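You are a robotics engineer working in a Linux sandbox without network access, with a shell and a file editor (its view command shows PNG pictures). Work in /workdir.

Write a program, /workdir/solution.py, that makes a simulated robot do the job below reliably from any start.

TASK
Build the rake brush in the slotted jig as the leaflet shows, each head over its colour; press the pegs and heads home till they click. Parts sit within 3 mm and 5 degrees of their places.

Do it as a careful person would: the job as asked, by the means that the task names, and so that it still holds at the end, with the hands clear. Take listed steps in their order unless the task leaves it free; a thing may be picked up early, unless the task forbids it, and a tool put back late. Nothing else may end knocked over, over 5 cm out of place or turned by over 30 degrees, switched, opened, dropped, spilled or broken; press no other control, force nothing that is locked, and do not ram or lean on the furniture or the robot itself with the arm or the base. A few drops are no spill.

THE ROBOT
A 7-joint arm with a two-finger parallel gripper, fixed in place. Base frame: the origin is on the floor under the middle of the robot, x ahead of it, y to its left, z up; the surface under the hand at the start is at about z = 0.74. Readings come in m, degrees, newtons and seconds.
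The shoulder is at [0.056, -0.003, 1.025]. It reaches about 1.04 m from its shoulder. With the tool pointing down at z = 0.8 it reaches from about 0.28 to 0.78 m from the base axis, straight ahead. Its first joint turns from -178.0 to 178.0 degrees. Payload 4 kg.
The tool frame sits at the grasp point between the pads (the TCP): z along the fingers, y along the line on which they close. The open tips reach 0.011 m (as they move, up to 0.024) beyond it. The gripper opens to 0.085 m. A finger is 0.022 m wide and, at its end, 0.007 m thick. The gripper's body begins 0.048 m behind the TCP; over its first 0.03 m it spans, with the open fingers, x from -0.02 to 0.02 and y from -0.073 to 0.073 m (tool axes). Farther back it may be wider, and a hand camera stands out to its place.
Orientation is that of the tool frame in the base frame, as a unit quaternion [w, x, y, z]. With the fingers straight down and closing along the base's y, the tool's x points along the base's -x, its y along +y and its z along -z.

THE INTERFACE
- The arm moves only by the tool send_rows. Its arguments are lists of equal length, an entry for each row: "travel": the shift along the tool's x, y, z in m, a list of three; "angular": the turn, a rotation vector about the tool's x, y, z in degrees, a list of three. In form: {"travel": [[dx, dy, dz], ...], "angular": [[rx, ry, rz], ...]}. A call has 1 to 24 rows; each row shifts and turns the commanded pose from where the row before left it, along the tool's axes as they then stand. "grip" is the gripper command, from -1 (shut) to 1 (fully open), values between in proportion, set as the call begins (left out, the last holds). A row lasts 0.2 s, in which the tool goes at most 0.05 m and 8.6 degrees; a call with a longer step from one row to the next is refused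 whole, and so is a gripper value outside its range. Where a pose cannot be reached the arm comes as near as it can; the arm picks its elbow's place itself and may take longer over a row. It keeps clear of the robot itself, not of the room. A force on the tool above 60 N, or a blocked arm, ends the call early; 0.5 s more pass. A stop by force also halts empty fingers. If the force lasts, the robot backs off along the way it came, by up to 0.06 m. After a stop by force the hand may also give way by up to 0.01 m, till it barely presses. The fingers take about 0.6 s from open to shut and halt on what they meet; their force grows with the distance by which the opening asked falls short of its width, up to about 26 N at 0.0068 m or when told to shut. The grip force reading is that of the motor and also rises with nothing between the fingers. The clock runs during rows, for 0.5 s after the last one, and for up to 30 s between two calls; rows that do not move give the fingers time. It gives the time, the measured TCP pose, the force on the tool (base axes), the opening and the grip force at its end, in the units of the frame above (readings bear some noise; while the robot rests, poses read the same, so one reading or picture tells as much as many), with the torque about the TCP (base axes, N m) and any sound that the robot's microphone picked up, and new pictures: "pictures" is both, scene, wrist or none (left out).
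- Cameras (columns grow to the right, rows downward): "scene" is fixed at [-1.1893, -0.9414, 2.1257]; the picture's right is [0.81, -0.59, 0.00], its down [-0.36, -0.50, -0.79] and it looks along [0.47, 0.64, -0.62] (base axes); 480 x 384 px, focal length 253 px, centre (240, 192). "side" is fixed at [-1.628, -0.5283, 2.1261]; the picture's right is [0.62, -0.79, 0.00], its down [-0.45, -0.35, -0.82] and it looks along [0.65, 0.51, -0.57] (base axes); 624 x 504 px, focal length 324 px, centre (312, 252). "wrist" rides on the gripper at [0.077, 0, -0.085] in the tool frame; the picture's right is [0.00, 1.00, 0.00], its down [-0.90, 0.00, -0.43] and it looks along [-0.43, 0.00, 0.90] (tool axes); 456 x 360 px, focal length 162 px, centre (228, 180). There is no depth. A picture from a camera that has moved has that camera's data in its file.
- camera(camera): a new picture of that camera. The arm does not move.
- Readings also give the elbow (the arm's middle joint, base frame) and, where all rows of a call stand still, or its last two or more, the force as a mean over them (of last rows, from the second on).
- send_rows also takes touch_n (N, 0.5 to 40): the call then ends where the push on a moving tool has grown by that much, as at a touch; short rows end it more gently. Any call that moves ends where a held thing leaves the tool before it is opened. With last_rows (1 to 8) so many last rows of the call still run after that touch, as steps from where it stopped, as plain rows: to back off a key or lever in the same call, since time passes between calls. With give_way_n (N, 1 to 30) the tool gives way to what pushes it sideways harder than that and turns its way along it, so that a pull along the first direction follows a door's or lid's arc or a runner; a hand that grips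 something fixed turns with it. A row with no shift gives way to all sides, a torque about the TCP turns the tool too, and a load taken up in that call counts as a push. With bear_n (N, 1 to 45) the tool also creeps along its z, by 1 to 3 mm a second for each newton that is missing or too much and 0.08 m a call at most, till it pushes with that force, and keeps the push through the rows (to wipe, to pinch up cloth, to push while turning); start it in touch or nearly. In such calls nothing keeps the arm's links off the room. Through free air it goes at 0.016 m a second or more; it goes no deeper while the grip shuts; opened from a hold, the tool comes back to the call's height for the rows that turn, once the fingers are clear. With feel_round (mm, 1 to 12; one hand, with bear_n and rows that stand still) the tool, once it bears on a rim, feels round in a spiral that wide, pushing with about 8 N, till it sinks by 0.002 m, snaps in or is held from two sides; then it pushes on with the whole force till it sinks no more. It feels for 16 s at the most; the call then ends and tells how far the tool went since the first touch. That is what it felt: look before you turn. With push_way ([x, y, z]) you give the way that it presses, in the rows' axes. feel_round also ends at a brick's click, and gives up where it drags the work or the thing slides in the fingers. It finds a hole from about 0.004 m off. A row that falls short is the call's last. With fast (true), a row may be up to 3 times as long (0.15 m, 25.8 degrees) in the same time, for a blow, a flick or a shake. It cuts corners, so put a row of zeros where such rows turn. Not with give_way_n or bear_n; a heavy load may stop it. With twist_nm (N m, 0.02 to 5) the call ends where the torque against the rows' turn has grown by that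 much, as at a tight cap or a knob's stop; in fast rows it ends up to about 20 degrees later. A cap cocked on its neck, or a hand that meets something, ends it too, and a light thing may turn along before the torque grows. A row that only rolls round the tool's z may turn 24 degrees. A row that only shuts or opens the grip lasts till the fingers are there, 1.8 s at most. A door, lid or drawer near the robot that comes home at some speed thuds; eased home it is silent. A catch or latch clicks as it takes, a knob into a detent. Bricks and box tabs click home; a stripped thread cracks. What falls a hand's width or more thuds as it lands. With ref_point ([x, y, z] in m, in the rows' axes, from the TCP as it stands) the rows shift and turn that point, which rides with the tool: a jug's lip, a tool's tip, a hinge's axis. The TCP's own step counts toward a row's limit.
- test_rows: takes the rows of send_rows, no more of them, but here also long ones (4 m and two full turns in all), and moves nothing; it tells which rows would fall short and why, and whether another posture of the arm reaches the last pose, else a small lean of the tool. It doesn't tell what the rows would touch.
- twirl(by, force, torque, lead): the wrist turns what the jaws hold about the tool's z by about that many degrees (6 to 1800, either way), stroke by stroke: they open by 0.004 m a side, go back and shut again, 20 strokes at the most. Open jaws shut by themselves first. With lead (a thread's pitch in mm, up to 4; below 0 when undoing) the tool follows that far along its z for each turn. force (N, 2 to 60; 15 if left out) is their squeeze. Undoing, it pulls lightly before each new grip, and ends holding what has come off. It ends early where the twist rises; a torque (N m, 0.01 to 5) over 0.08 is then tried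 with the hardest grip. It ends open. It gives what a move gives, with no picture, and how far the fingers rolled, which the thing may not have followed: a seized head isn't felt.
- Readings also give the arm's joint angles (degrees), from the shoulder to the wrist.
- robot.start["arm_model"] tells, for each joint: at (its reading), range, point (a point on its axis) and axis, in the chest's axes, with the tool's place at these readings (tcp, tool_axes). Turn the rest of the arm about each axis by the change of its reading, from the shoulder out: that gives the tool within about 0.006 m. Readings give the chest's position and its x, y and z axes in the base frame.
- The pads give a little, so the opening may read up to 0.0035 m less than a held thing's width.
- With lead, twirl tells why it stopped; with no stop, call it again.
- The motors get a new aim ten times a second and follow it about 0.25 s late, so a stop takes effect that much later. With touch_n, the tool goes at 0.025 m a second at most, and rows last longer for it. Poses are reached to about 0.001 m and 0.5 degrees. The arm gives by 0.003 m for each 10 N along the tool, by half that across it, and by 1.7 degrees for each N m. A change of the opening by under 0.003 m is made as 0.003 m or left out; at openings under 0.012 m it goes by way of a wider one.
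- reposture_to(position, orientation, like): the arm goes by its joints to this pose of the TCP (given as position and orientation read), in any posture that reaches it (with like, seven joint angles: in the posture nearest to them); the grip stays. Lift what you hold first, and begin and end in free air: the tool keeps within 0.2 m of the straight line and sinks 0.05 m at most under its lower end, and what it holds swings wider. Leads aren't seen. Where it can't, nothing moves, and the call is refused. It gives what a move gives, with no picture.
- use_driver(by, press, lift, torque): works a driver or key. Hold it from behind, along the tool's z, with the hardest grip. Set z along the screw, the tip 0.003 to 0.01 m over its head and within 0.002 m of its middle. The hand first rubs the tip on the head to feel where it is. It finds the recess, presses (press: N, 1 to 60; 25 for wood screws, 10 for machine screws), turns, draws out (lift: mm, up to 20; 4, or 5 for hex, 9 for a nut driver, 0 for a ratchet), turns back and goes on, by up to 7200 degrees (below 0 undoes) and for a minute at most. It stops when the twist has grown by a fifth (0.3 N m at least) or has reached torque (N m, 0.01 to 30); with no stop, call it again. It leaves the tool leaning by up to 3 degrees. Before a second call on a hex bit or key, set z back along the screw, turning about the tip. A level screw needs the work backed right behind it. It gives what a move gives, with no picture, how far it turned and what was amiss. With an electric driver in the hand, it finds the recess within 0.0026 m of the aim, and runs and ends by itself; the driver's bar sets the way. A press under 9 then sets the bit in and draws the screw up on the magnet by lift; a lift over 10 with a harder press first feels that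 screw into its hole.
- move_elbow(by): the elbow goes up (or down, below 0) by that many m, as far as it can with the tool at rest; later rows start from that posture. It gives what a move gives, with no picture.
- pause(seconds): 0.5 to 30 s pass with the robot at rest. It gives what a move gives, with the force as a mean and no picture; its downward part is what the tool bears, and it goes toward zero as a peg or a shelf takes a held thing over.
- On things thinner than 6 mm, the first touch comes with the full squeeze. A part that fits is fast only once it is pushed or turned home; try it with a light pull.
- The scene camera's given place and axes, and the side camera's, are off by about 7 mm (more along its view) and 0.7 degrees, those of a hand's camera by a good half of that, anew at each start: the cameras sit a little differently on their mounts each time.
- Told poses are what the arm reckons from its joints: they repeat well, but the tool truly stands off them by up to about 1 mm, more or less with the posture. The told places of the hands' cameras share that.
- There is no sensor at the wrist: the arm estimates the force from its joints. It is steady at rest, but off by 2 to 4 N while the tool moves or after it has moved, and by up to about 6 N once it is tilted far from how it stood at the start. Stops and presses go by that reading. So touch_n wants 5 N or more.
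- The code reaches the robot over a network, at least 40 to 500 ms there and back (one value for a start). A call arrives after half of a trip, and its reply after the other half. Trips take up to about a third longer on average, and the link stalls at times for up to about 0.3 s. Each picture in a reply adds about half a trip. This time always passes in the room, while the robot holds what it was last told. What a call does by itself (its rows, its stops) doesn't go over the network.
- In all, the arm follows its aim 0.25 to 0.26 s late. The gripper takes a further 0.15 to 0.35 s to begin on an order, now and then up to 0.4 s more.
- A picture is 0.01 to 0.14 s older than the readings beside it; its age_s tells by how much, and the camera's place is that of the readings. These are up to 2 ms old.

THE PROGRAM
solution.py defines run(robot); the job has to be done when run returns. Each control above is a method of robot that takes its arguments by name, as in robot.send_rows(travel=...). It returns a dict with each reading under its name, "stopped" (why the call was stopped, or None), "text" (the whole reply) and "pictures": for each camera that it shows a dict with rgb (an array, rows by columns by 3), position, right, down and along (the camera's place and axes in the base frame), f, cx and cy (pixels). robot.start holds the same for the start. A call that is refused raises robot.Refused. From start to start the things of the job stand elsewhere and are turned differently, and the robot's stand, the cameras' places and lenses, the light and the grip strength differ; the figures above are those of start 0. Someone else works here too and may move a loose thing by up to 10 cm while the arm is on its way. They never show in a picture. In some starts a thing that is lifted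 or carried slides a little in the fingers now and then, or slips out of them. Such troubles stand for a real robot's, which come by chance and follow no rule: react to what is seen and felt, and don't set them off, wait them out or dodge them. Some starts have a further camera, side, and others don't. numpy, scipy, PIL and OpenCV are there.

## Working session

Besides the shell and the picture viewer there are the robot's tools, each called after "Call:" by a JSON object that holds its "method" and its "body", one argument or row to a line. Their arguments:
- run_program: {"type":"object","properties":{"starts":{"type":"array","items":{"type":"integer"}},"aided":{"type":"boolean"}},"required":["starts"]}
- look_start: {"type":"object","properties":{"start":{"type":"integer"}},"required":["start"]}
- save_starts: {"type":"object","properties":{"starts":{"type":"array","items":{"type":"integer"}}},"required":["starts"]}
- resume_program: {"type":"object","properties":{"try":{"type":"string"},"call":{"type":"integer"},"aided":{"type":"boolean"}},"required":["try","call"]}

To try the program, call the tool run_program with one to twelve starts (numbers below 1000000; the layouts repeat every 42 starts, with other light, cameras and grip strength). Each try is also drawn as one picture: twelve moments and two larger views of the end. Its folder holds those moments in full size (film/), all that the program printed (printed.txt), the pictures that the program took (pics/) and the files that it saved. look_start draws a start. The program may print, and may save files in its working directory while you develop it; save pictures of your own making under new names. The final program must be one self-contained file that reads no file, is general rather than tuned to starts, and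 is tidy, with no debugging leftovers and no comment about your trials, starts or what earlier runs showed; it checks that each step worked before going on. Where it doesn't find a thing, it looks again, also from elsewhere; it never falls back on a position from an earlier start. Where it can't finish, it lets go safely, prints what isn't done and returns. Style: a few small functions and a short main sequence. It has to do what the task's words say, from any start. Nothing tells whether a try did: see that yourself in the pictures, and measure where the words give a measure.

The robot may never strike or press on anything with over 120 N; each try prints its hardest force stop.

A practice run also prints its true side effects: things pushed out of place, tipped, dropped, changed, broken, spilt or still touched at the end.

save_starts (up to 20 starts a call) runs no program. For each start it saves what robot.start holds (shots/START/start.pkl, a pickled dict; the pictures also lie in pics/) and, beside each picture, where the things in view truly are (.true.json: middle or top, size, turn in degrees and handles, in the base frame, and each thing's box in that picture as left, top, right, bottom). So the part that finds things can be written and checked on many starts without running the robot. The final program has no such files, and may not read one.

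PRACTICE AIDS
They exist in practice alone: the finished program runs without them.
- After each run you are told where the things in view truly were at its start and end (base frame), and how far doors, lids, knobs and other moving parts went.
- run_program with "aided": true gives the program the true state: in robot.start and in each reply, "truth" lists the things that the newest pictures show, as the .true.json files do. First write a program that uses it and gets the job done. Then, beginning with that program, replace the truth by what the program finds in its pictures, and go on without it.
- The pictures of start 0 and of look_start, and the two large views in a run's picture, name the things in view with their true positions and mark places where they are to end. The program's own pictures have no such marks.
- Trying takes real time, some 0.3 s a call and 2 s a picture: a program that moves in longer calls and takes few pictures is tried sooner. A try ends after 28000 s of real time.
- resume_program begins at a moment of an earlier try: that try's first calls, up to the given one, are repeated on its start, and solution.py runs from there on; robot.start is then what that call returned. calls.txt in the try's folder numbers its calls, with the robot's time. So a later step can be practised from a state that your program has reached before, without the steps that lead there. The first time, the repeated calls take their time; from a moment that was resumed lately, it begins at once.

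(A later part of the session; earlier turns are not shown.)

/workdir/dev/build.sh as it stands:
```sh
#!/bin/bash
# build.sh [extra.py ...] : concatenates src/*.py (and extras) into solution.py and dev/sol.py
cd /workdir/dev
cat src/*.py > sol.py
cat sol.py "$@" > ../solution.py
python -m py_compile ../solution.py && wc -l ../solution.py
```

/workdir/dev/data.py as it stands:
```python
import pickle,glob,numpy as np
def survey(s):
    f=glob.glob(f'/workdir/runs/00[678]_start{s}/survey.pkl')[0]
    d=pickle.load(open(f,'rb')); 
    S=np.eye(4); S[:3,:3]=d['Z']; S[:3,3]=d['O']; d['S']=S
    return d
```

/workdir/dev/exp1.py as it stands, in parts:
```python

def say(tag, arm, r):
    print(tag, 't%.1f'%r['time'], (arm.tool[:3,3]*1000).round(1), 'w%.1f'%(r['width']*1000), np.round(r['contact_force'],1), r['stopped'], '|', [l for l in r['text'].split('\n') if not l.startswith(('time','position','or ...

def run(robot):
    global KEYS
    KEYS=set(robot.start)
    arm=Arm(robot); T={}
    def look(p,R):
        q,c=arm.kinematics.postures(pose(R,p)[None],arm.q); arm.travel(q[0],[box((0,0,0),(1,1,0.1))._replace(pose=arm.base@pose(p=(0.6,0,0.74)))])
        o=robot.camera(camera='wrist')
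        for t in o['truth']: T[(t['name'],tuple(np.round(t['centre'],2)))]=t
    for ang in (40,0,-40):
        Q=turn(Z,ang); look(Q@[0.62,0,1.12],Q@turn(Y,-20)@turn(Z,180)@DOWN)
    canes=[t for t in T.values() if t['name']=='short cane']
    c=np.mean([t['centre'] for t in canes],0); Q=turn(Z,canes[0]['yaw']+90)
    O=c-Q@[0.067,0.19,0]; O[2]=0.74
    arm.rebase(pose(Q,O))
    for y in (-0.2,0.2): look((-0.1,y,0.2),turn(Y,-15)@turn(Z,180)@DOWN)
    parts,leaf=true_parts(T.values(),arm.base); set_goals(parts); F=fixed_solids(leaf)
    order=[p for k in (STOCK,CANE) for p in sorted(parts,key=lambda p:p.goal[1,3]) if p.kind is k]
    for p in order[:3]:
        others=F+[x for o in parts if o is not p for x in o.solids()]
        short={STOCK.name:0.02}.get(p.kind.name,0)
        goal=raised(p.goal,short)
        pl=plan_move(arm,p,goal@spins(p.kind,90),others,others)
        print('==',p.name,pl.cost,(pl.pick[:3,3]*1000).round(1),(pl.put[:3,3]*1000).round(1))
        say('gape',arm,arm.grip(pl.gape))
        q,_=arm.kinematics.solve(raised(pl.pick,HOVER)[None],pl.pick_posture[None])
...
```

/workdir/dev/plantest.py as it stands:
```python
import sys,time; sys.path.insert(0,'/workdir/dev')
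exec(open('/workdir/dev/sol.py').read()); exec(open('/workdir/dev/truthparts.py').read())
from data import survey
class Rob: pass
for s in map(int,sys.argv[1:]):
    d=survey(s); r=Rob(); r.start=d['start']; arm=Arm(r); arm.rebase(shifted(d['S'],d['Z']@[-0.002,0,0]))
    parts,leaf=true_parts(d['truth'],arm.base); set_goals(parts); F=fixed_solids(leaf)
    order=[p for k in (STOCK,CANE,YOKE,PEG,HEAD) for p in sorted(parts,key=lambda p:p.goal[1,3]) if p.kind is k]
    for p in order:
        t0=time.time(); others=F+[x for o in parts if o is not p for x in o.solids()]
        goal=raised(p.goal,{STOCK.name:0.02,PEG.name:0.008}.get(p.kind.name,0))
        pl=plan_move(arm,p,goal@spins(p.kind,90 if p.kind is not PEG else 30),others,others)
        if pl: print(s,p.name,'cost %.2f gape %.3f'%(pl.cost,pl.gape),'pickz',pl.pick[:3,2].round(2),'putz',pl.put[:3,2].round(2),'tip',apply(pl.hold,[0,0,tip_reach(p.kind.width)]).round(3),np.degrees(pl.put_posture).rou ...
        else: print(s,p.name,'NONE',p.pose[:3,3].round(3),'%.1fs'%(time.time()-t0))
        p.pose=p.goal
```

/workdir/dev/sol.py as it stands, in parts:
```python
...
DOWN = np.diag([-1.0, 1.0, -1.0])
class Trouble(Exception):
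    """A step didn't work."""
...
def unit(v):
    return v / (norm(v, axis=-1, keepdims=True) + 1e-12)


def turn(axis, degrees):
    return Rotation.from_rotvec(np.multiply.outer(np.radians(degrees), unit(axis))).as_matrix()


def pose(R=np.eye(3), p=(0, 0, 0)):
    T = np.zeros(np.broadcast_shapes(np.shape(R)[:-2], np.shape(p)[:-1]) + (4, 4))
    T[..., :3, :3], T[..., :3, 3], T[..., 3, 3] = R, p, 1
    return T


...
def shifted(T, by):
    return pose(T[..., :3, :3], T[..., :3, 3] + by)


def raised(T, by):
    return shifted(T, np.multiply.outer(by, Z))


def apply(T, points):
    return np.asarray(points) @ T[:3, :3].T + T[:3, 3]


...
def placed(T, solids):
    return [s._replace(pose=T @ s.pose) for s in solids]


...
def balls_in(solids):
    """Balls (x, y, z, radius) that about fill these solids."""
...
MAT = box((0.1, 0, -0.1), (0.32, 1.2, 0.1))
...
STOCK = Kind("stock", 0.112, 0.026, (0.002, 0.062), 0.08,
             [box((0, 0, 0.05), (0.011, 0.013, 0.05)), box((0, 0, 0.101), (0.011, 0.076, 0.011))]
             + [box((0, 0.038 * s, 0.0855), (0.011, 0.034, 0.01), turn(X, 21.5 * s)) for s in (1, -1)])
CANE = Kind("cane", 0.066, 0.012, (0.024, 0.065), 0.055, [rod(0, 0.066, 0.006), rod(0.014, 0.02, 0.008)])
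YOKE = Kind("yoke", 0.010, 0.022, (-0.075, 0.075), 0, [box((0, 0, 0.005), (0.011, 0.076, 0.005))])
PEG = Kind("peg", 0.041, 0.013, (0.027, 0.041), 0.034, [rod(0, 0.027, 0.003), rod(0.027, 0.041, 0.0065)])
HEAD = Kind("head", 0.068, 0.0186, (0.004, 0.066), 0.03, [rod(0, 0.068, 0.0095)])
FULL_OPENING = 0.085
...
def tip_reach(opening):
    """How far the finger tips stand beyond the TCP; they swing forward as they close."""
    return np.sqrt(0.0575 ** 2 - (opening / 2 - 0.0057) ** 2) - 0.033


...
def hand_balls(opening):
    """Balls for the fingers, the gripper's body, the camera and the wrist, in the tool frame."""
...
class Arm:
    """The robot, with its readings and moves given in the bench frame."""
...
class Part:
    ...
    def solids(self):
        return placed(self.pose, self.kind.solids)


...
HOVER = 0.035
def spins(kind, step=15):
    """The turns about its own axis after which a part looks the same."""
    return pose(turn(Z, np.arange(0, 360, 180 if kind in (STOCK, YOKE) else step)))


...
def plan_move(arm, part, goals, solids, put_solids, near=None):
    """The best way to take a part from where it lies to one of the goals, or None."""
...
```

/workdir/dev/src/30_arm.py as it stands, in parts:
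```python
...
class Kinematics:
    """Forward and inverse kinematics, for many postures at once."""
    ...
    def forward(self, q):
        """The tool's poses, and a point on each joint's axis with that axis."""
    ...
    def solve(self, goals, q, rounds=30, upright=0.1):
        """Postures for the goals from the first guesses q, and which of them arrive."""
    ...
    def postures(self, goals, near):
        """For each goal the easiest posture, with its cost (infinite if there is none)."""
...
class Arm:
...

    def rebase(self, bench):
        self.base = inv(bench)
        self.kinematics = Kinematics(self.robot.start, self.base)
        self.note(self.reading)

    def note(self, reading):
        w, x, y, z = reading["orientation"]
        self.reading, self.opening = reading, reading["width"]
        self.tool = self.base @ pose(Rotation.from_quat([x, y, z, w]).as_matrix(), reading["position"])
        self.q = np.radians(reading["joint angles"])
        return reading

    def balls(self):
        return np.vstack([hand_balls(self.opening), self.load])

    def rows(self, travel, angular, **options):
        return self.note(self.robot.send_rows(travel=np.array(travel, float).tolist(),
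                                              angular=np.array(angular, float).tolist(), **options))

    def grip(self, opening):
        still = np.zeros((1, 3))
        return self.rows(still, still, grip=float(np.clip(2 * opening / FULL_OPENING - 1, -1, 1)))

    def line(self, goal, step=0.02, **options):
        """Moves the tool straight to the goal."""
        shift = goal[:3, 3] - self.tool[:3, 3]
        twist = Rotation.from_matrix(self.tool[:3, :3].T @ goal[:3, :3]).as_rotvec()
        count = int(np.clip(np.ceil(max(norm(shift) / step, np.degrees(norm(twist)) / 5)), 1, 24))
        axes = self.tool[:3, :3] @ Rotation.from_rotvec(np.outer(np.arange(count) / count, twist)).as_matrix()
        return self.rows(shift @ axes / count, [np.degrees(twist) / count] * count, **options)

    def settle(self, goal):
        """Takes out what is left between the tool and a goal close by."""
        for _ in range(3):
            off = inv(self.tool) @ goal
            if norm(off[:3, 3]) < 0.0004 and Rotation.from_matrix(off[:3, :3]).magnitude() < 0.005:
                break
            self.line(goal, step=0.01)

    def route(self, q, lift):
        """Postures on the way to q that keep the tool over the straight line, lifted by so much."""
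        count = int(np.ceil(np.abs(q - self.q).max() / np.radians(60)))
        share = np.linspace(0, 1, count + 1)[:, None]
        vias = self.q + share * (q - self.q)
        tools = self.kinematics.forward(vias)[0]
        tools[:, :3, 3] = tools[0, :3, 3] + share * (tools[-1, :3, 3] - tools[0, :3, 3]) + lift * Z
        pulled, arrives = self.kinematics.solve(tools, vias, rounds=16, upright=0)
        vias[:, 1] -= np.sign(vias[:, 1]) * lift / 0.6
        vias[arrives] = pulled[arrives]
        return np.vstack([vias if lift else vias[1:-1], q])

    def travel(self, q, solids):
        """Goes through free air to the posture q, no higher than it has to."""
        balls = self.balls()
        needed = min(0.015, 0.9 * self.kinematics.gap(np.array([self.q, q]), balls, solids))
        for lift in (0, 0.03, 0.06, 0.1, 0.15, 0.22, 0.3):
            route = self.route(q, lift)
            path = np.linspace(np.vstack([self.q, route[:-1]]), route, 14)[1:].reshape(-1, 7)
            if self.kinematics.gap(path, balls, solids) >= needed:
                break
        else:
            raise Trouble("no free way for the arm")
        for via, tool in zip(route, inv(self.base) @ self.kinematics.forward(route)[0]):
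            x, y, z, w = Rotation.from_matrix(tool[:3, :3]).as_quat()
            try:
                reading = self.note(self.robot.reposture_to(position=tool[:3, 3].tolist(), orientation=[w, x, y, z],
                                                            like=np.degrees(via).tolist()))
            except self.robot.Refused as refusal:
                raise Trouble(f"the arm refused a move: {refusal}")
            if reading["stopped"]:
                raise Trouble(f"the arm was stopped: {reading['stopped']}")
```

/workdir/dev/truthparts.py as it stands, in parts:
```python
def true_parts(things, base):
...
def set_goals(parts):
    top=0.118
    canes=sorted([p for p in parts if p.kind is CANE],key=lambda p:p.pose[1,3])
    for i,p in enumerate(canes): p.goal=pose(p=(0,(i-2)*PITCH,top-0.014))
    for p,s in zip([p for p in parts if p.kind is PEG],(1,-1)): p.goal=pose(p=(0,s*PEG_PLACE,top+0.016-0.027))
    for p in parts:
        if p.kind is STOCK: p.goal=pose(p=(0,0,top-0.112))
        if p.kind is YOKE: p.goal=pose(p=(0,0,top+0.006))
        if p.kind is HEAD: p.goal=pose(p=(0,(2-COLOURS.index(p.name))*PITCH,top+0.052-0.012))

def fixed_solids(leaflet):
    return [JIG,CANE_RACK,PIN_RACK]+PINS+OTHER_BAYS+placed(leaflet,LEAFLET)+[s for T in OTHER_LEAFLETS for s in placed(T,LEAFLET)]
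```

```bash
cd /workdir; cut -c1-420 runs/010_start2/printed.txt | sed 's/"joints allow[^"]*"//' | head -32
```

```text
== stock 4.742110151843618 [-114.7  210.8   26.4] [-15.4   0.   75. ]
gape t26.4 [-99.7 200.1 199.7] w40.3 [ 1.5 -0.6  1.7] None | ['mean force: [1.25, -0.68, 1.56]'] ['mean force', ]
over t39.0 [-115.   210.8   61.5] w40.3 [-1.1 -1.   0.8] None | [] []
down t41.1 [-115.2  211.1   25.8] w40.3 [-0.7  0.7  1.2] None | [] []
shut t42.3 [-114.5  211.4   26.7] w26.0 [-1.4  0.   1.5] None | ['mean force: [-0.94, 0.02, 1.58]'] ['mean force', ]
lift t43.5 [-114.7  210.7   66.5] w26.0 [-1.8  0.  -0.1] None | [] []
[{'name': 'brush stock', 'centre': [0.462, 0.209, 0.791], 'size': [0.152, 0.022, 0.112], 'yaw': -105.0, 'tilt': 90, 'foot_top_z': [0.78, 0.802]}] [0.4618 0.2083 0.7908 1.    ]
over t54.4 [-1.550e+01  1.000e-01  1.142e+02] w26.0 [ 2.6  1.2 -1.1] None | [] []
near t55.2 [-14.7   0.2  99.5] w26.0 [2.5 1.5 1. ] None | [] []
[{'name': 'brush stock', 'centre': [0.571, 0.0, 0.846], 'size': [0.152, 0.022, 0.112], 'yaw': -90.0, 'tilt': 0, 'foot_top_z': [0.789, 0.903]}] [ 5.70970098e-01 -4.49763909e-04  8.46466049e-01  1.00000000e+00]
in t57.0 [-15.9  -0.4  76.3] w26.0 [ 3.9  0.4 -0.6] None | [] []
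[{'name': 'brush stock', 'centre': [0.57, 0.0, 0.823], 'size': [0.152, 0.022, 0.112], 'yaw': -90.0, 'tilt': 0, 'foot_top_z': [0.766, 0.879]}]
open t58.3 [-16.8  -0.4  74.7] w33.9 [ 1.5 -0.1 -3.3] None | ['mean force: [2.86, 0.46, -1.74]'] ['mean force', ]
back t59.5 [-4.670e+01  1.000e-01  1.157e+02] w33.9 [2.6 1.7 0.3] None | [] []
[{'name': 'brush stock', 'centre': [0.57, 0.0, 0.802], 'size': [0.152, 0.022, 0.112], 'yaw': -90.0, 'tilt': 0, 'foot_top_z': [0.746, 0.858]}]
== cane 0.5407652159800918 [ 67.  108.   73.6] [  0.  -44.  172.6]
gape t61.0 [-46.6   0.  115.7] w26.0 [2.6 1.8 0.3] None | ['mean force: [2.56, 1.63, 0.19]'] ['mean force', ]
over t69.5 [ 66.7 107.8 108.4] w26.0 [1.3 0.4 0.8] None | [] []
down t71.5 [ 67.7 107.8  73.7] w26.0 [ 0.5  0.7 -0.1] None | [] []
shut t73.0 [ 67.6 107.8  73.6] w12.0 [0.3 0.5 0. ] None | ['mean force: [0.4, 0.56, -0.15]'] ['mean force', ]
lift t74.2 [ 67.5 108.1 113.9] w12.0 [ 0.4  0.5 -0.4] None | [] []
[{'name': 'short cane', 'centre': [0.637, 0.231, 0.778], 'size': [0.016, 0.016, 0.066], 'yaw': -90.0, 'tilt': 0, 'foot_top_z': [0.745, 0.811]}] [0.6369 0.1083 0.8183 1.    ]
over t78.0 [  0.3 -44.6 205.8] w12.0 [0.5 0.4 0.4] None | [] []
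near t78.8 [ -0.5 -43.4 191.6] w12.0 [ 0.5  0.3 -0.5] None | [] []
[{'name': 'short cane', 'centre': [0.569, -0.043, 0.896], 'size': [0.016, 0.016, 0.066], 'yaw': -90.0, 'tilt': 0, 'foot_top_z': [0.863, 0.929]}] [ 0.56889986 -0.04299873  0.8960017   1.        ]
in t80.3 [  0.4 -44.4 184.9] w12.0 [0.8 0.1 0.1] stopped in row 2: the force on the tool changed by as much as was asked; the commanded pose now lies on the row's line, as far along as the tool got | ["stopped in row 2: the force on the tool changed by as much as was asked; the commanded pose now lies on the row's line, as far along as the tool got"] [, 'stopped in row 2']
feel t98.3 [  3.1 -46.5 169. ] w12.0 [-1.2  2.8  7. ] None | ['mean force: [-0.14, -0.27, 7.53]', 'the tool went since the first touch: [0.0022, -0.0015, -0.0012]'] ['mean force', , 'the tool went since the first touch']
[{'name': 'short cane', 'centre': [0.573, -0.046, 0.874], 'size': [0.016, 0.016, 0.066], 'yaw': -84.0, 'tilt': 1, 'foot_top_z': [0.841, 0.907]}]
open t100.0 [  3.6 -46.2 169. ] w20.4 [0.5 1.2 0.2] None | ['mean force: [0.41, 1.15, 0.33]'] ['mean force', ]
back t101.2 [  3.4 -47.6 214.8] w20.4 [ 1.2  1.2 -0.1] None | [] []
[{'name': 'short cane', 'centre': [0.57, -0.043, 0.875], 'size': [0.016, 0.016, 0.066], 'yaw': -81.0, 'tilt': 0, 'foot_top_z': [0.842, 0.908]}]
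== cane 0.26164138581335683 [ 67.  149.   73.6] [  0.  -22.  172.6]
```

View /workdir/runs/010_start2/film.png

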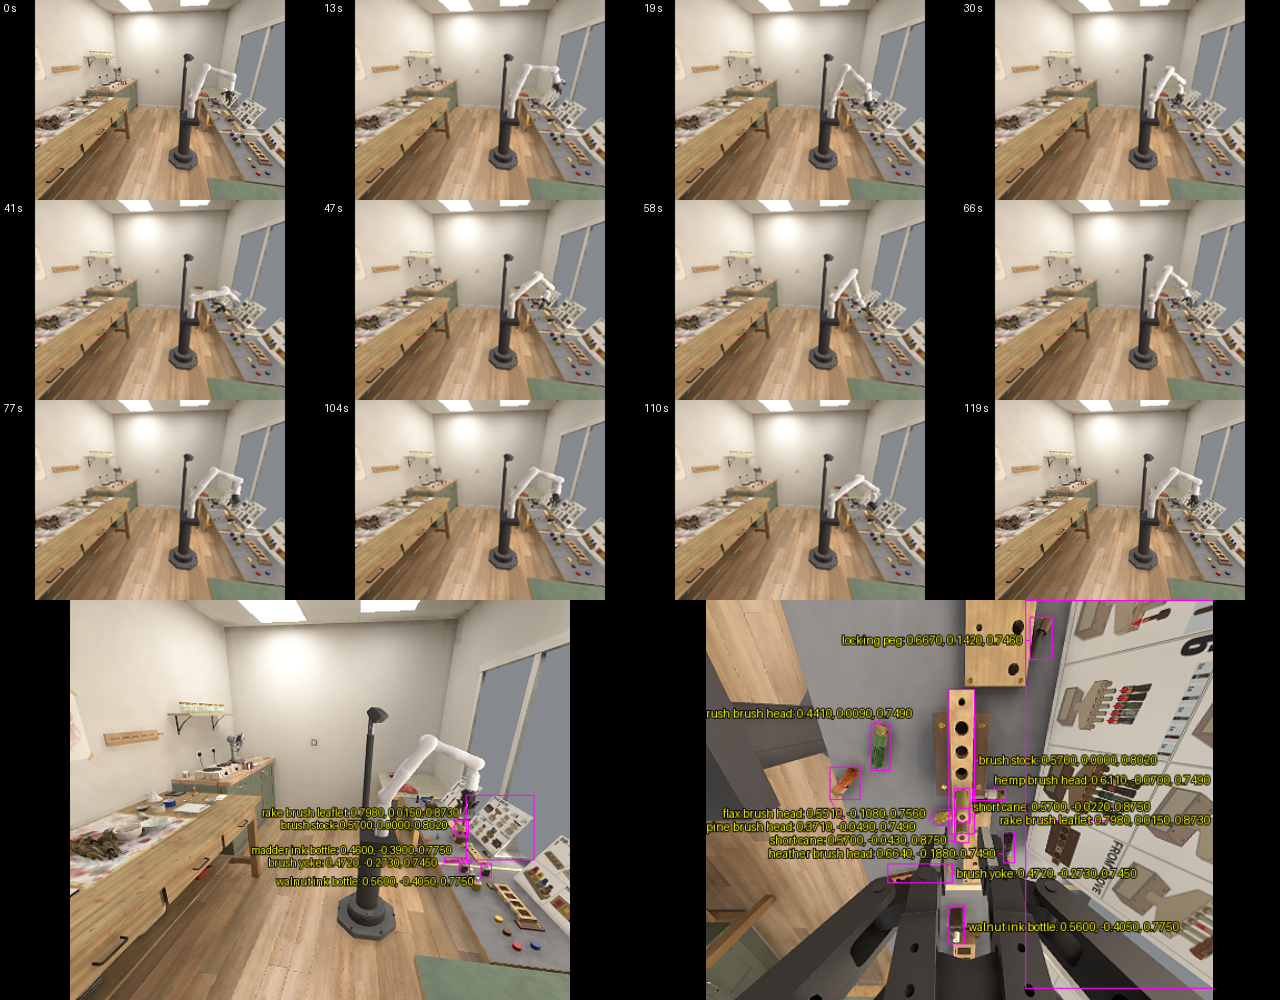

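```bash
cd /workdir/dev
python - <<'EOF'
p='/workdir/dev/src/30_arm.py'; s=open(p).read()
a=s.index('    def rebase(self, bench):'); b=s.index('    def route(self')
s=s[:a]+'''    def rebase(self, bench):
        self.base = inv(bench)
        self.kinematics = Kinematics(self.robot.start, self.base)
        self.note(self.reading)
        self.aim = self.tool

    def note(self, reading):
        w, x, y, z = reading["orientation"]
        self.reading, self.opening = reading, reading["width"]
        self.tool = self.base @ pose(Rotation.from_quat([x, y, z, w]).as_matrix(), reading["position"])
        self.q = np.radians(reading["joint angles"])
        return reading

    def balls(self):
        return np.vstack([hand_balls(self.opening), self.load])

    def rest(self, rows, **options):
        return self.note(self.robot.send_rows(travel=[[0, 0, 0]] * rows, angular=[[0, 0, 0]] * rows, **options))

    def grip(self, opening):
        return self.rest(1, grip=float(np.clip(2 * opening / FULL_OPENING - 1, -1, 1)))

    def line(self, goal, step=0.02, **options):
        """Moves the tool straight to the goal. Rows start from the commanded pose, kept in self.aim."""
        shift = goal[:3, 3] - self.aim[:3, 3]
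        twist = Rotation.from_matrix(self.aim[:3, :3].T @ goal[:3, :3]).as_rotvec()
        count = int(np.clip(np.ceil(max(norm(shift) / step, np.degrees(norm(twist)) / 5)), 1, 24))
        axes = self.aim[:3, :3] @ Rotation.from_rotvec(np.outer(np.arange(count) / count, twist)).as_matrix()
        reading = self.note(self.robot.send_rows(travel=(shift @ axes / count).tolist(),
                                                 angular=[(np.degrees(twist) / count).tolist()] * count, **options))
        left = unit(shift) @ (goal[:3, 3] - self.tool[:3, 3]) if reading["stopped"] else 0
        self.aim = shifted(goal, -left * unit(shift))
        return reading

    def bear(self, force, rows=6, **options):
        """Pushes straight down with this force, following what gives way."""
        before = self.tool[:3, 3]
        reading = self.rest(rows, bear_n=force, push_way=(-self.aim[2, :3]).tolist(), **options)
        self.aim = shifted(self.aim, self.tool[:3, 3] - before)
        return reading

'''+s[b:]
s=s.replace('''        for via, tool in zip(route, inv(self.base) @ self.kinematics.forward(route)[0]):
''','''        for via, self.aim in zip(route, self.kinematics.forward(route)[0]):
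            tool = inv(self.base) @ self.aim
''')
open(p,'w').write(s)
p='/workdir/dev/truthparts.py'; s=open(p).read()
s=s.replace('top-0.014','top-0.016').replace('top+0.052-0.012','top+0.05-0.012')
open(p,'w').write(s)
p='/workdir/dev/exp1.py'; s=open(p).read()
s=s[:s.index('    order=[p')]
s=s.replace(s[s.index('def say'):s.index('def run')],'''def say(tag, arm, r):
    extra={k:r[k] for k in r if k not in KEYS and not k.startswith(('joints allow','mean','stopped'))}
    print(' ',tag, 't%.0f'%r['time'], np.round(arm.tool[:3,3]*1000,1).tolist(),'aim-', np.round((arm.aim-arm.tool)[:3,3]*1000,1).tolist(), 'w%.1f'%(r['width']*1000), np.round(r['contact_force'],1).tolist(), (r['stopped'] or '')[:60], extra or '')
def tr(arm,p):
    L=[t for t in arm.reading['truth'] if p.name in t['name']]
    if not L: return
    t=min(L,key=lambda t:norm(apply(arm.base,t['centre'])-arm.tool[:3,3]))
    print('     truth',np.round(apply(arm.base,t['centre'])*1000).tolist(),t['yaw'],t['tilt'],np.round((np.array(t['foot_top_z'])-.74)*1000).tolist())

''')
s+='''    order=[p for k in (STOCK,CANE,YOKE,PEG,HEAD) for p in sorted(parts,key=lambda p:p.goal[1,3]) if p.kind is k]
    for p in order:
        others=F+[x for o in parts if o is not p for x in o.solids()]
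        short={STOCK.name:0.02,PEG.name:0.008}.get(p.kind.name,0)
        goal=raised(p.goal,short)
        pl=plan_move(arm,p,goal@spins(p.kind,90 if p.kind is not PEG else 30),others,others)
        if not pl: print('== none',p.name); continue
        print('==',p.name,round(pl.cost,1),(pl.put[:3,3]*1000).round(1),pl.put[:3,2].round(2))
        arm.grip(pl.gape)
        q,_=arm.kinematics.solve(raised(pl.pick,HOVER)[None],pl.pick_posture[None])
        arm.travel(q[0],others+p.solids()+[MAT])
        say('down',arm,arm.line(pl.pick,touch_n=10))
        say('shut',arm,arm.grip(0))
        hold=inv(p.pose)@arm.tool
        arm.line(raised(arm.aim,0.04))
        arm.load=balls_in(placed(inv(hold),p.kind.solids))
        depth={STOCK.name:0.02,CANE.name:0.016,YOKE.name:0.044,PEG.name:0.019,HEAD.name:0.012}[p.kind.name]
        q,_=arm.kinematics.solve(raised(pl.put,depth+0.02)[None],pl.put_posture[None])
        arm.travel(q[0],others+[MAT])
        say('near',arm,arm.line(raised(pl.put,depth+0.004),pictures='wrist')); tr(arm,p)
        say('in',arm,arm.line(raised(pl.put,-0.003*(p.kind in (CANE,YOKE,HEAD))),touch_n=8,pictures='wrist')); tr(arm,p)
        if arm.tool[2,3]>pl.put[2,3]+0.002 or p.kind is HEAD:
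            say('bear',arm,arm.bear(10,pictures='wrist')); tr(arm,p)
        if arm.tool[2,3]>pl.put[2,3]+depth-0.004:
            say('feel',arm,arm.bear(10,2,feel_round=4,pictures='wrist')); tr(arm,p)
        if p.kind is HEAD:
            for f in (15,25): say('bear%d'%f,arm,arm.bear(f,pictures='wrist')); tr(arm,p)
        say('open',arm,arm.grip(p.kind.width+0.008))
        arm.load=np.zeros((0,4))
        say('back',arm,arm.line(arm.aim@pose(p=(0,0,-0.05)),pictures='wrist')); tr(arm,p)
        p.pose=p.goal
        if p.kind is PEG:
            arm.grip(0.012)
            top=pose(turn(Z,90*np.sign(p.goal[1,3]))@DOWN,p.goal[:3,3]+(0.041+tip_reach(0))*Z)
            q,_=arm.kinematics.postures(raised(top,0.05)[None],arm.q); arm.travel(q[0],others+[MAT]); arm.grip(0)
            say('touch',arm,arm.line(raised(top,-0.004),touch_n=6,pictures='wrist')); tr(arm,p)
            for f in (10,15,20,25,30): say('bear%d'%f,arm,arm.bear(f,pictures='wrist')); tr(arm,p)
            arm.line(raised(arm.aim,0.06),pictures='wrist'); tr(arm,p)
'''
open('/workdir/dev/exp2.py','w').write(s)
EOF
./build.sh truthparts.py exp2.py
```

```text
527 ../solution.py
```

Call:
{"method": "run_program", "body": {
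  "starts": [6],
  "aided": true
}}

```text
start 6: the program crashed; ended at 183 s after 111 calls; force stops 0; side effects: rake peg2 is still touched; picture: runs/011_start6/film.png
truly, at the start (base frame, m): brush stock middle [0.461, 0.12, 0.751], turned -90.0 degrees; brush yoke middle [0.494, -0.059, 0.745], turned 84.0 degrees; short cane middle [0.637, 0.222, 0.778], turned -90.0 degrees; short cane middle [0.637, 0.181, 0.778], turned -90.0 degrees; short cane middle [0.637, 0.14, 0.778], turned -90.0 degrees; short cane middle [0.637, 0.099, 0.778], turned -90.0 degrees; short cane middle [0.637, 0.058, 0.778], turned -90.0 degrees; flax brush head middle [0.509, -0.332, 0.749], turned 43.0 degrees; pine brush head middle [0.526, -0.383, 0.749], turned 123.0 degrees; rush brush head middle [0.505, -0.221, 0.749], turned -105.0 degrees; heather brush head middle [0.548, 0.05, 0.749], turned 103.0 degrees; hemp brush head middle [0.406, -0.204, 0.749], turned 99.0 degrees; locking peg middle [0.391, 0.012, 0.746], turned -48.0 degrees; locking peg middle [0.406, -0.1, 0.746], turned -64.0 degrees; madder ink bottle middle [0.46, -0.44, 0.775], turned -95.0 degrees; woad ink bottle middle [0.46, -0.515, 0.775], turned -84.0 degrees
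truly, at the end (base frame, m): brush stock middle [0.57, -0.05, 0.802], turned -90.0 degrees; brush yoke middle [0.57, -0.05, 0.868], turned 90.0 degrees; short cane middle [0.57, -0.006, 0.875], turned -90.0 degrees; short cane middle [0.57, -0.028, 0.875], turned -90.0 degrees; short cane middle [0.57, -0.05, 0.875], turned -90.0 degrees; short cane middle [0.57, -0.072, 0.875], turned -91.0 degrees; short cane middle [0.57, -0.093, 0.875], turned -90.0 degrees; flax brush head middle [0.509, -0.332, 0.749], turned 43.0 degrees; pine brush head middle [0.526, -0.383, 0.749], turned 123.0 degrees; rush brush head middle [0.505, -0.221, 0.749], turned -105.0 degrees; heather brush head middle [0.548, 0.05, 0.749], turned 103.0 degrees; hemp brush head middle [0.406, -0.204, 0.749], turned 99.0 degrees; locking peg middle [0.407, -0.099, 0.886], turned -149.0 degrees; madder ink bottle middle [0.46, -0.44, 0.775], turned -95.0 degrees; rake brush leaflet middle [0.778, 0.031, 0.873], turned -86.0 degrees; walnut ink bottle middle [0.56, -0.455, 0.775], turned -86.0 degrees
 -0.6, -2.5] w12.0 [-0.4, 0.5, 4.2]  
     truth [1.0, 45.0, 135.0] -90.0 0 [102.0, 168.0]
  open t138 [0.7, 44.6, 170.0] aim- [-0.7, -0.6, -2.4] w20.5 [0.3, -0.2, -0.7]  
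  back t140 [-0.4, 43.8, 217.7] aim- [0.4, 0.2, -0.1] w20.5 [1.3, -0.2, -0.3]  
     truth [-0.0, 44.0, 135.0] -90.0 0 [102.0, 168.0]
== yoke 2.6 [ -0.  -62.9 150.7] [ 0.    0.13 -0.99]
  down t148 [-83.3, -71.5, 26.7] aim- [0.7, -0.0, -0.0] w36.3 [0.8, 0.0, 0.4]  
  shut t149 [-82.3, -71.4, 26.7] aim- [-0.3, -0.1, -0.0] w22.1 [0.8, 0.8, 0.5]  
  near t156 [-0.0, -62.4, 198.8] aim- [-0.0, -0.5, -0.1] w22.1 [0.8, 0.2, 0.4]  
     truth [-0.0, -0.0, 177.0] 90.0 0 [172.0, 182.0]
  in t158 [-0.3, -62.9, 149.4] aim- [0.3, 0.0, -1.7] w22.1 [0.9, 0.4, 3.6]  
     truth [-0.0, -0.0, 128.0] 90.0 0 [123.0, 133.0]
  open t160 [-0.1, -62.7, 147.5] aim- [0.1, -0.2, 0.2] w29.9 [1.3, 0.6, 0.5]  
  back t161 [-0.0, -69.7, 197.2] aim- [-0.0, 0.3, 0.1] w29.9 [0.5, -0.4, -0.3]  
     truth [-0.0, -0.0, 128.0] 90.0 0 [123.0, 133.0]
== peg 4.4 [-11.  -85.  158.2] [ 0.43  0.75 -0.5 ]
  down t177 [-174.1, -29.4, 27.3] aim- [0.2, -0.2, 0.6] w26.9 [0.8, 0.4, 1.6]  
  shut t179 [-174.1, -29.4, 27.3] aim- [0.2, -0.2, 0.6] w12.9 [0.8, 0.4, 1.5]  
Traceback (most recent call last):
  File "solution.py", line 317, in travel
    reading = self.note(self.robot.reposture_to(position=tool[:3, 3].tolist(), orientation=[w, x, y, z],
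                        ~~~~~~~~~~~~~~~~~~~~~~~^^^^^^^^^^^^^^^^^^^^^^^^^^^^^^^^^^^^^^^^^^^^^^^^^^^^^^^^^
Refused: it found no way there; nothing moved

During handling of the above exception, another exception occurred:

Traceback (most recent call last):
  File "solution.py", line 508, in run
    arm.travel(q[0],others+[MAT])
    ~~~~~~~~~~^^^^^^^^^^^^^^^^^^^
  File "solution.py", line 320, in travel
    raise Trouble(f"the arm refused a move: {refusal}")
<run_path>.Trouble: the arm refused a move: it found no way there; nothing moved
```

```bash
cd /workdir; tail -5 runs/011_start6/calls.txt | cut -c1-400; cut -c1-200 runs/011_start6/printed.txt | head -24; python - <<'EOF'
import sys; sys.path.insert(0,'/workdir/dev')
from data import *
d=survey(6); print(d['start']['arm_model']); print(d['start']['text'][:1500])
EOF
```

```text
106 175.5 s reposture_to
107 177.4 s send_rows
108 178.6 s send_rows
109 179.7 s send_rows
110 182.5 s reposture_to
== stock 5.4 [-15.4   0.   75. ] [ 0.61 -0.   -0.79]
  down t39 [-116.2, 170.3, 26.3] aim- [0.2, -0.3, 0.1] w40.0 [3.8, 0.0, -1.8]  
  shut t40 [-116.1, 170.3, 26.2] aim- [0.1, -0.3, 0.2] w26.0 [3.6, -0.2, -1.8]  
  near t53 [-15.4, -0.0, 98.5] aim- [0.0, 0.0, 0.5] w26.0 [-0.9, 0.5, 1.9]  
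     truth [-0.0, -0.0, 106.0] -90.0 0 [49.0, 162.0]
  in t54 [-15.1, -0.1, 75.4] aim- [-0.3, 0.1, -0.4] w26.0 [-1.6, -0.2, 2.0]  
     truth [1.0, -0.0, 83.0] -90.0 0 [27.0, 139.0]
  open t56 [-15.3, -0.1, 75.1] aim- [-0.1, 0.1, -0.1] w34.5 [-1.6, -0.2, 2.1]  
  back t57 [-45.9, 0.1, 114.6] aim- [0.1, -0.1, 0.1] w34.0 [0.0, 0.3, 2.6]  
     truth [-0.0, -0.0, 62.0] -90.0 0 [6.0, 118.0]
== cane 0.5 [  0.  -44.  170.6] [ 0.  0. -1.]
  down t69 [67.0, 107.7, 73.1] aim- [0.0, 0.3, 0.5] w26.0 [0.3, 0.0, 0.4]  
  shut t70 [67.0, 107.7, 73.4] aim- [0.0, 0.3, 0.2] w12.0 [0.4, 0.0, 0.8]  
  near t76 [0.1, -43.9, 191.0] aim- [-0.1, -0.1, -0.4] w12.0 [0.2, -0.6, 0.4]  
     truth [-0.0, -44.0, 155.0] -90.0 0 [122.0, 188.0]
  in t77 [0.5, -44.9, 170.1] aim- [-0.5, 0.9, -2.5] w12.0 [0.7, -0.4, 5.5]  
     truth [1.0, -45.0, 135.0] -90.0 0 [101.0, 168.0]
  open t79 [0.4, -44.9, 170.1] aim- [-0.4, 0.9, -2.5] w20.5 [0.9, 0.3, 0.7]  
  back t80 [-0.2, -43.6, 217.8] aim- [0.2, -0.4, -0.2] w20.5 [0.3, 0.4, -1.1]  
     truth [-0.0, -43.0, 135.0] -90.0 0 [102.0, 168.0]
== cane 0.3 [  0.  -22.  170.6] [ 0.  0. -1.]
  down t85 [67.0, 149.0, 73.0] aim- [0.0, 0.0, 0.6] w26.5 [0.6, -0.1, -0.5]  
  shut t86 [67.0, 149.0, 73.3] aim- [0.0, 0.0, 0.3] w12.0 [0.7, -0.1, 0.0]  
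  near t92 [-0.0, -22.3, 190.8] aim- [0.0, 0.3, -0.2] w12.0 [0.9, -0.2, 0.9]  
{'at': [-46.2, 17.23, 0.52, 94.64, -0.17, 68.15, -133.21], 'range': [[-175.0, 175.0], [-126.0, 126.0], [-175.0, 175.0], [2.0, 145.0], [-175.0, 175.0], [-117.0, 117.0], [-175.0, 175.0]], 'point': [[0.06, 0.0, -0.1284], [0.0561, -0.0037, 0.0], [0.0946, -0.0531, 0.2009], [0.1424, -0.0937, 0.4019], [0.2796, -0.2303, 0.3242], [0.347, -0.3018, 0.2847], [0.3471, -0.3016, 0.1173]], 'axis': [[0.0, 0.0, 1.0], [0.7218, 0.6921, 0.0], [-0.205, 0.2138, -0.9551], [0.7278, 0.6858, -0.0027], [-0.6357, 0.6761, 0.3725], [0.7286, 0.6849, 0.0001], [0.0002, -0.0004, 1.0]], 'slides': [False, False, False, False, False, False, False], 'tcp': [0.3471, -0.3016, -0.0248], 'tool_axes': [[-1.0, -0.0003, 0.0002], [-0.0003, 1.0, 0.0004], [-0.0002, 0.0004, -1.0]]}
time: 0.0
position: [0.3472, -0.3013, 0.9999]
orientation: [0.0, 0.0, 1.0, 0.0]
contact_force: [0.0, 0.0, 0.0]
wrist_torque: [0.0, 0.0, 0.0]
width: 0.0851
gripper_force: 0.0
joint angles: [-46.2, 17.2, 0.5, 94.6, -0.2, 68.2, -133.2]
elbow: [0.1418, -0.0939, 1.427]
chest position: [0.0001, -0.0001, 1.0246]
chest axes: [[1.0, 0.0004, 0.0], [-0.0004, 1.0, 0.0], [0.0, 0.0, 1.0]]
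```

```bash
cd /workdir/dev; cat > t1.py <<'EOF'
import sys,time; sys.path.insert(0,'/workdir/dev')
exec(open('/workdir/dev/sol.py').read()); exec(open('/workdir/dev/truthparts.py').read())
from data import survey
class Rob: pass
s=6
d=survey(s); r=Rob(); r.start=d['start']; arm=Arm(r); arm.rebase(shifted(d['S'],d['Z']@[-0.002,0,0]))
parts,leaf=true_parts(d['truth'],arm.base); set_goals(parts); F=fixed_solids(leaf)
for p in parts:
    if p.kind in (STOCK,CANE,YOKE): p.pose=p.goal
p=[p for p in parts if p.kind is PEG and p.pose[1,3]<0][0]
p.goal[1,3]=-0.066
others=F+[x for o in parts if o is not p for x in o.solids()]
pl=plan_move(arm,p,raised(p.goal,0.008)@spins(PEG,30),others,others)
print(pl.pick[:3,3],pl.put[:3,3],np.degrees(pl.pick_posture).round(),np.degrees(pl.put_posture).round())
arm.q=pl.pick_posture
for lift in (0,0.06,0.1):
    R=arm.route(pl.put_posture,lift); print(np.degrees(R).round()); print(arm.kinematics.forward(R)[0][:,:3,3].round(3))
EOF
python t1.py
```

```text
[-0.1739297  -0.02964109  0.0279128 ] [-0.0109564  -0.08497704  0.15815136] [  3.  37. -12. 139. -86. -37.  12.] [-54.  49. -15.  91. -51.  69. -46.]
[[-38.  29.  -4. 121. -54.  33. -18.]
 [-54.  49. -15.  91. -51.  69. -46.]]
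[[-0.092 -0.057  0.111]
 [-0.011 -0.085  0.176]]
[[   1.   25.  -14.  136. -107.  -37.   35.]
 [ -32.   22.    4.  117.  -47.   43.  -29.]
 [ -55.   43.  -16.   89.  -50.   74.  -53.]
 [ -54.   49.  -15.   91.  -51.   69.  -46.]]
[[-0.174 -0.03   0.105]
 [-0.092 -0.057  0.171]
 [-0.011 -0.085  0.236]
 [-0.011 -0.085  0.176]]
[[  -1.   18.  -16.  134. -119.  -40.   50.]
 [ -29.   17.    8.  114.  -43.   49.  -35.]
 [ -55.   40.  -16.   87.  -49.   77.  -57.]
 [ -54.   49.  -15.   91.  -51.   69.  -46.]]
[[-0.174 -0.03   0.145]
 [-0.092 -0.057  0.211]
 [-0.011 -0.085  0.276]
 [-0.011 -0.085  0.176]]
```

```bash
cd /workdir/dev; cat > exp3.py <<'EOF'

def run(robot):
    arm=Arm(robot); arm.rebase(pose(p=(0.57,-0.05,0.74)))
    print(np.degrees(arm.q).round(), arm.tool[:3,3])
    goal=np.radians([-54,49,-15,91,-51,69,-46])
    def go(via):
        tool=inv(arm.base)@arm.kinematics.forward(via[None])[0][0]
        x, y, z, w = Rotation.from_matrix(tool[:3, :3]).as_quat()
        path=arm.kinematics.forward(np.linspace(arm.q,via,20))[0][:,:3,3]
        try:
            arm.note(robot.reposture_to(position=tool[:3, 3].tolist(), orientation=[w, x, y, z], like=np.degrees(via).tolist()))
            print('ok',np.degrees(via).round(),np.degrees(arm.q).round(),path[[0,-1],2].round(3),path[:,2].min().round(3)); return True
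        except robot.Refused as e:
            print('no',np.degrees(via).round(),path[[0,-1],2].round(3),path[:,2].min().round(3),e); return False
    R=arm.route(goal,0.0)
    for via in R:
        for share in (1,0.5,0.25):
            if go(arm.q+share*(via-arm.q)):
                if share<1: go(via)
                break
EOF
./build.sh exp3.py
```

```text
453 ../solution.py
```

Call:
{"method": "resume_program", "body": {
  "try": "011_start6",
  "call": 110
}}

```text
start 6: the program ran to its end; ended at 192 s after 4 calls; force stops 0; side effects: rake peg2 is still touched; picture: runs/012_start6/film.png
truly, at the start (base frame, m): brush stock middle [0.461, 0.12, 0.751], turned -90.0 degrees; brush yoke middle [0.494, -0.059, 0.745], turned 84.0 degrees; short cane middle [0.637, 0.222, 0.778], turned -90.0 degrees; short cane middle [0.637, 0.181, 0.778], turned -90.0 degrees; short cane middle [0.637, 0.14, 0.778], turned -90.0 degrees; short cane middle [0.637, 0.099, 0.778], turned -90.0 degrees; short cane middle [0.637, 0.058, 0.778], turned -90.0 degrees; flax brush head middle [0.509, -0.332, 0.749], turned 43.0 degrees; pine brush head middle [0.526, -0.383, 0.749], turned 123.0 degrees; rush brush head middle [0.505, -0.221, 0.749], turned -105.0 degrees; heather brush head middle [0.548, 0.05, 0.749], turned 103.0 degrees; hemp brush head middle [0.406, -0.204, 0.749], turned 99.0 degrees; locking peg middle [0.391, 0.012, 0.746], turned -48.0 degrees; locking peg middle [0.406, -0.1, 0.746], turned -64.0 degrees; madder ink bottle middle [0.46, -0.44, 0.775], turned -95.0 degrees; woad ink bottle middle [0.46, -0.515, 0.775], turned -84.0 degrees
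truly, at the end (base frame, m): brush stock middle [0.57, -0.05, 0.802], turned -90.0 degrees; brush yoke middle [0.57, -0.051, 0.868], turned 90.0 degrees; short cane middle [0.57, -0.007, 0.875], turned -90.0 degrees; short cane middle [0.57, -0.029, 0.875], turned -91.0 degrees; short cane middle [0.57, -0.051, 0.875], turned -90.0 degrees; short cane middle [0.57, -0.073, 0.875], turned -91.0 degrees; short cane middle [0.57, -0.095, 0.875], turned -91.0 degrees; heather brush head middle [0.548, 0.05, 0.749], turned 103.0 degrees; locking peg middle [0.391, 0.012, 0.746], turned -48.0 degrees; locking peg middle [0.572, -0.115, 0.893], turned -121.0 degrees; rake brush leaflet middle [0.778, 0.031, 0.873], turned -86.0 degrees; walnut ink bottle middle [0.56, -0.455, 0.775], turned -86.0 degrees; madder ink bottle middle [0.46, -0.44, 0.775], turned -95.0 degrees; woad ink bottle middle [0.46, -0.515, 0.775], turned -84.0 degrees
[   3.   14.  -11.  132. -126.  -41.   59.] [-0.173  -0.0287  0.1671]
no [-46.  19. -12. 136. -98.  28.  33.] [0.167 0.171] 0.143 it found no way there; nothing moved
ok [ -21.   17.  -11.  134. -112.   -6.   46.] [ -24.   17.  -14.  134. -111.   -7.   45.] [0.167 0.142] 0.142
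ok [-46.  19. -12. 136. -98.  28.  33.] [-44.  19. -10. 136. -97.  29.  32.] [0.142 0.171] 0.142
ok [-54.  49. -15.  91. -51.  69. -46.] [-53.  49. -14.  91. -52.  70. -46.] [0.171 0.175] 0.171
```

```bash
cd /workdir/dev; python - <<'EOF'
p='/workdir/dev/src/30_arm.py'; s=open(p).read()
a=s.index('        for via, self.aim in zip(')
s=s[:a]+'''        for via in route:
            self.swing(via)

    def swing(self, q, splits=3):
        """Turns the joints to the posture q; a swing that is refused is tried in two halves."""
        aim = self.kinematics.forward(q[None])[0][0]
        tool = inv(self.base) @ aim
        x, y, z, w = Rotation.from_matrix(tool[:3, :3]).as_quat()
        try:
            self.note(self.robot.reposture_to(position=tool[:3, 3].tolist(), orientation=[w, x, y, z],
                                              like=np.degrees(q).tolist()))
        except self.robot.Refused as refusal:
            if not splits:
                raise Trouble(f"the arm refused a move: {refusal}")
            self.swing((self.q + q) / 2, splits - 1)
            return self.swing(q, splits - 1)
        self.aim = self.tool if self.reading["stopped"] else aim
        if self.reading["stopped"]:
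            raise Trouble(f"the arm was stopped: {self.reading['stopped']}")
'''
open(p,'w').write(s)
EOF
./build.sh truthparts.py exp2.py
```

```text
534 ../solution.py
```

Call:
{"method": "run_program", "body": {
  "starts": [6],
  "aided": true
}}

```text
start 6: the program crashed; ended at 306 s after 175 calls; force stops 0; side effects: none; picture: runs/013_start6/film.png
truly, at the start (base frame, m): brush stock middle [0.461, 0.12, 0.751], turned -90.0 degrees; brush yoke middle [0.494, -0.059, 0.745], turned 84.0 degrees; short cane middle [0.637, 0.222, 0.778], turned -90.0 degrees; short cane middle [0.637, 0.181, 0.778], turned -90.0 degrees; short cane middle [0.637, 0.14, 0.778], turned -90.0 degrees; short cane middle [0.637, 0.099, 0.778], turned -90.0 degrees; short cane middle [0.637, 0.058, 0.778], turned -90.0 degrees; flax brush head middle [0.509, -0.332, 0.749], turned 43.0 degrees; pine brush head middle [0.526, -0.383, 0.749], turned 123.0 degrees; rush brush head middle [0.505, -0.221, 0.749], turned -105.0 degrees; heather brush head middle [0.548, 0.05, 0.749], turned 103.0 degrees; hemp brush head middle [0.406, -0.204, 0.749], turned 99.0 degrees; locking peg middle [0.391, 0.012, 0.746], turned -48.0 degrees; locking peg middle [0.406, -0.1, 0.746], turned -64.0 degrees; madder ink bottle middle [0.46, -0.44, 0.775], turned -95.0 degrees; woad ink bottle middle [0.46, -0.515, 0.775], turned -84.0 degrees
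truly, at the end (base frame, m): brush stock middle [0.57, -0.049, 0.802], turned -90.0 degrees; brush yoke middle [0.571, -0.051, 0.875], turned 90.0 degrees; short cane middle [0.57, -0.094, 0.875], turned -85.0 degrees; hemp brush head middle [0.57, -0.097, 0.927], turned 94.0 degrees; locking peg middle [0.391, 0.012, 0.746], turned -48.0 degrees; locking peg middle [0.57, -0.116, 0.863], turned -124.0 degrees; rake brush leaflet middle [0.778, 0.031, 0.873], turned -86.0 degrees; walnut ink bottle middle [0.56, -0.455, 0.775], turned -86.0 degrees; madder ink bottle middle [0.46, -0.44, 0.775], turned -95.0 degrees; woad ink bottle middle [0.46, -0.515, 0.775], turned -84.0 degrees
.4, 201.5] aim- [-0.5, 1.0, -0.0] w17.9 [1.4, -0.4, 2.9] stopped in row 2: it sank and bears again, or is held from t {'the tool went since the first touch': [-0.0022, -0.0035, -0.0056]}
     truth [-1.0, -47.0, 194.0] 91.0 5 [159.0, 229.0]
  bear15 t260 [0.7, -34.5, 200.4] aim- [-0.5, 1.0, -0.0] w17.9 [-0.1, 0.3, 15.5]  
     truth [1.0, -47.0, 193.0] 91.0 6 [158.0, 228.0]
  bear25 t262 [0.2, -35.9, 187.2] aim- [-0.5, 1.0, -0.0] w17.9 [-0.6, -0.3, 17.4]  {'heard': 'snap'}
     truth [-0.0, -50.0, 186.0] 93.0 3 [151.0, 220.0]
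  open t264 [-0.6, -35.7, 187.8] aim- [0.3, 0.8, -0.6] w26.5 [0.8, 0.3, 1.4]  
  back t265 [-1.7, -10.0, 223.0] aim- [1.4, 0.1, 7.5] w26.5 [1.1, -0.8, 0.6]  
     truth [-1.0, -46.0, 187.0] 93.0 2 [153.0, 222.0]
== none heather
== rush 2.6 [ -0.  -18.9 189.5] [ 0.    0.92 -0.38]
  down t283 [-65.3, -171.8, 27.9] aim- [0.2, 0.4, 0.0] w32.4 [0.7, 0.6, 0.9]  
  shut t285 [-65.4, -171.9, 28.0] aim- [0.3, 0.5, -0.1] w17.9 [0.7, 0.7, 1.0]  
  near t295 [0.2, -18.9, 206.0] aim- [-0.2, -0.0, -0.5] w17.9 [3.2, -0.6, 0.7]  
     truth [-0.0, -47.0, 187.0] 93.0 2 [153.0, 222.0]
  in t296 [0.8, -18.4, 199.4] aim- [-0.8, -0.5, -0.0] w17.9 [2.0, -0.4, 0.5] stopped in row 1: the force on the tool changed by as much a 
     truth [1.0, -47.0, 187.0] 93.0 2 [153.0, 221.0]
  bear t298 [0.4, -18.8, 193.0] aim- [-0.8, -0.5, -0.0] w17.9 [2.3, -1.2, 6.5]  
     truth [1.0, -47.0, 187.0] 93.0 2 [153.0, 221.0]
  bear15 t300 [0.8, -19.3, 189.0] aim- [-0.8, -0.5, -0.0] w17.9 [1.4, -2.0, 13.1]  
     truth [1.0, -47.0, 187.0] 94.0 2 [153.0, 222.0]
  bear25 t302 [0.8, -18.3, 181.2] aim- [-0.8, -0.5, -0.0] w17.9 [2.3, -1.7, 24.3]  {'heard': 'snap'}
     truth [1.0, -47.0, 187.0] 94.0 2 [153.0, 222.0]
  open t304 [0.3, -18.9, 181.8] aim- [-0.3, 0.1, -0.6] w26.9 [2.2, -0.8, 0.5]  
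  back t305 [0.1, -65.2, 187.6] aim- [-0.1, 0.2, 12.7] w26.9 [2.1, 0.5, 0.0]  
     truth [-0.0, -47.0, 187.0] 94.0 3 [153.0, 222.0]
== pine 5.2 [  0.   43.7 187.6] [-0.   -0.92 -0.38]
Traceback (most recent call last):
  File "solution.py", line 507, in run
    arm.travel(q[0],others+p.solids()+[MAT])
    ~~~~~~~~~~^^^^^^^^^^^^^^^^^^^^^^^^^^^^^^
  File "solution.py", line 312, in travel
    raise Trouble("no free way for the arm")
<run_path>.Trouble: no free way for the arm
```

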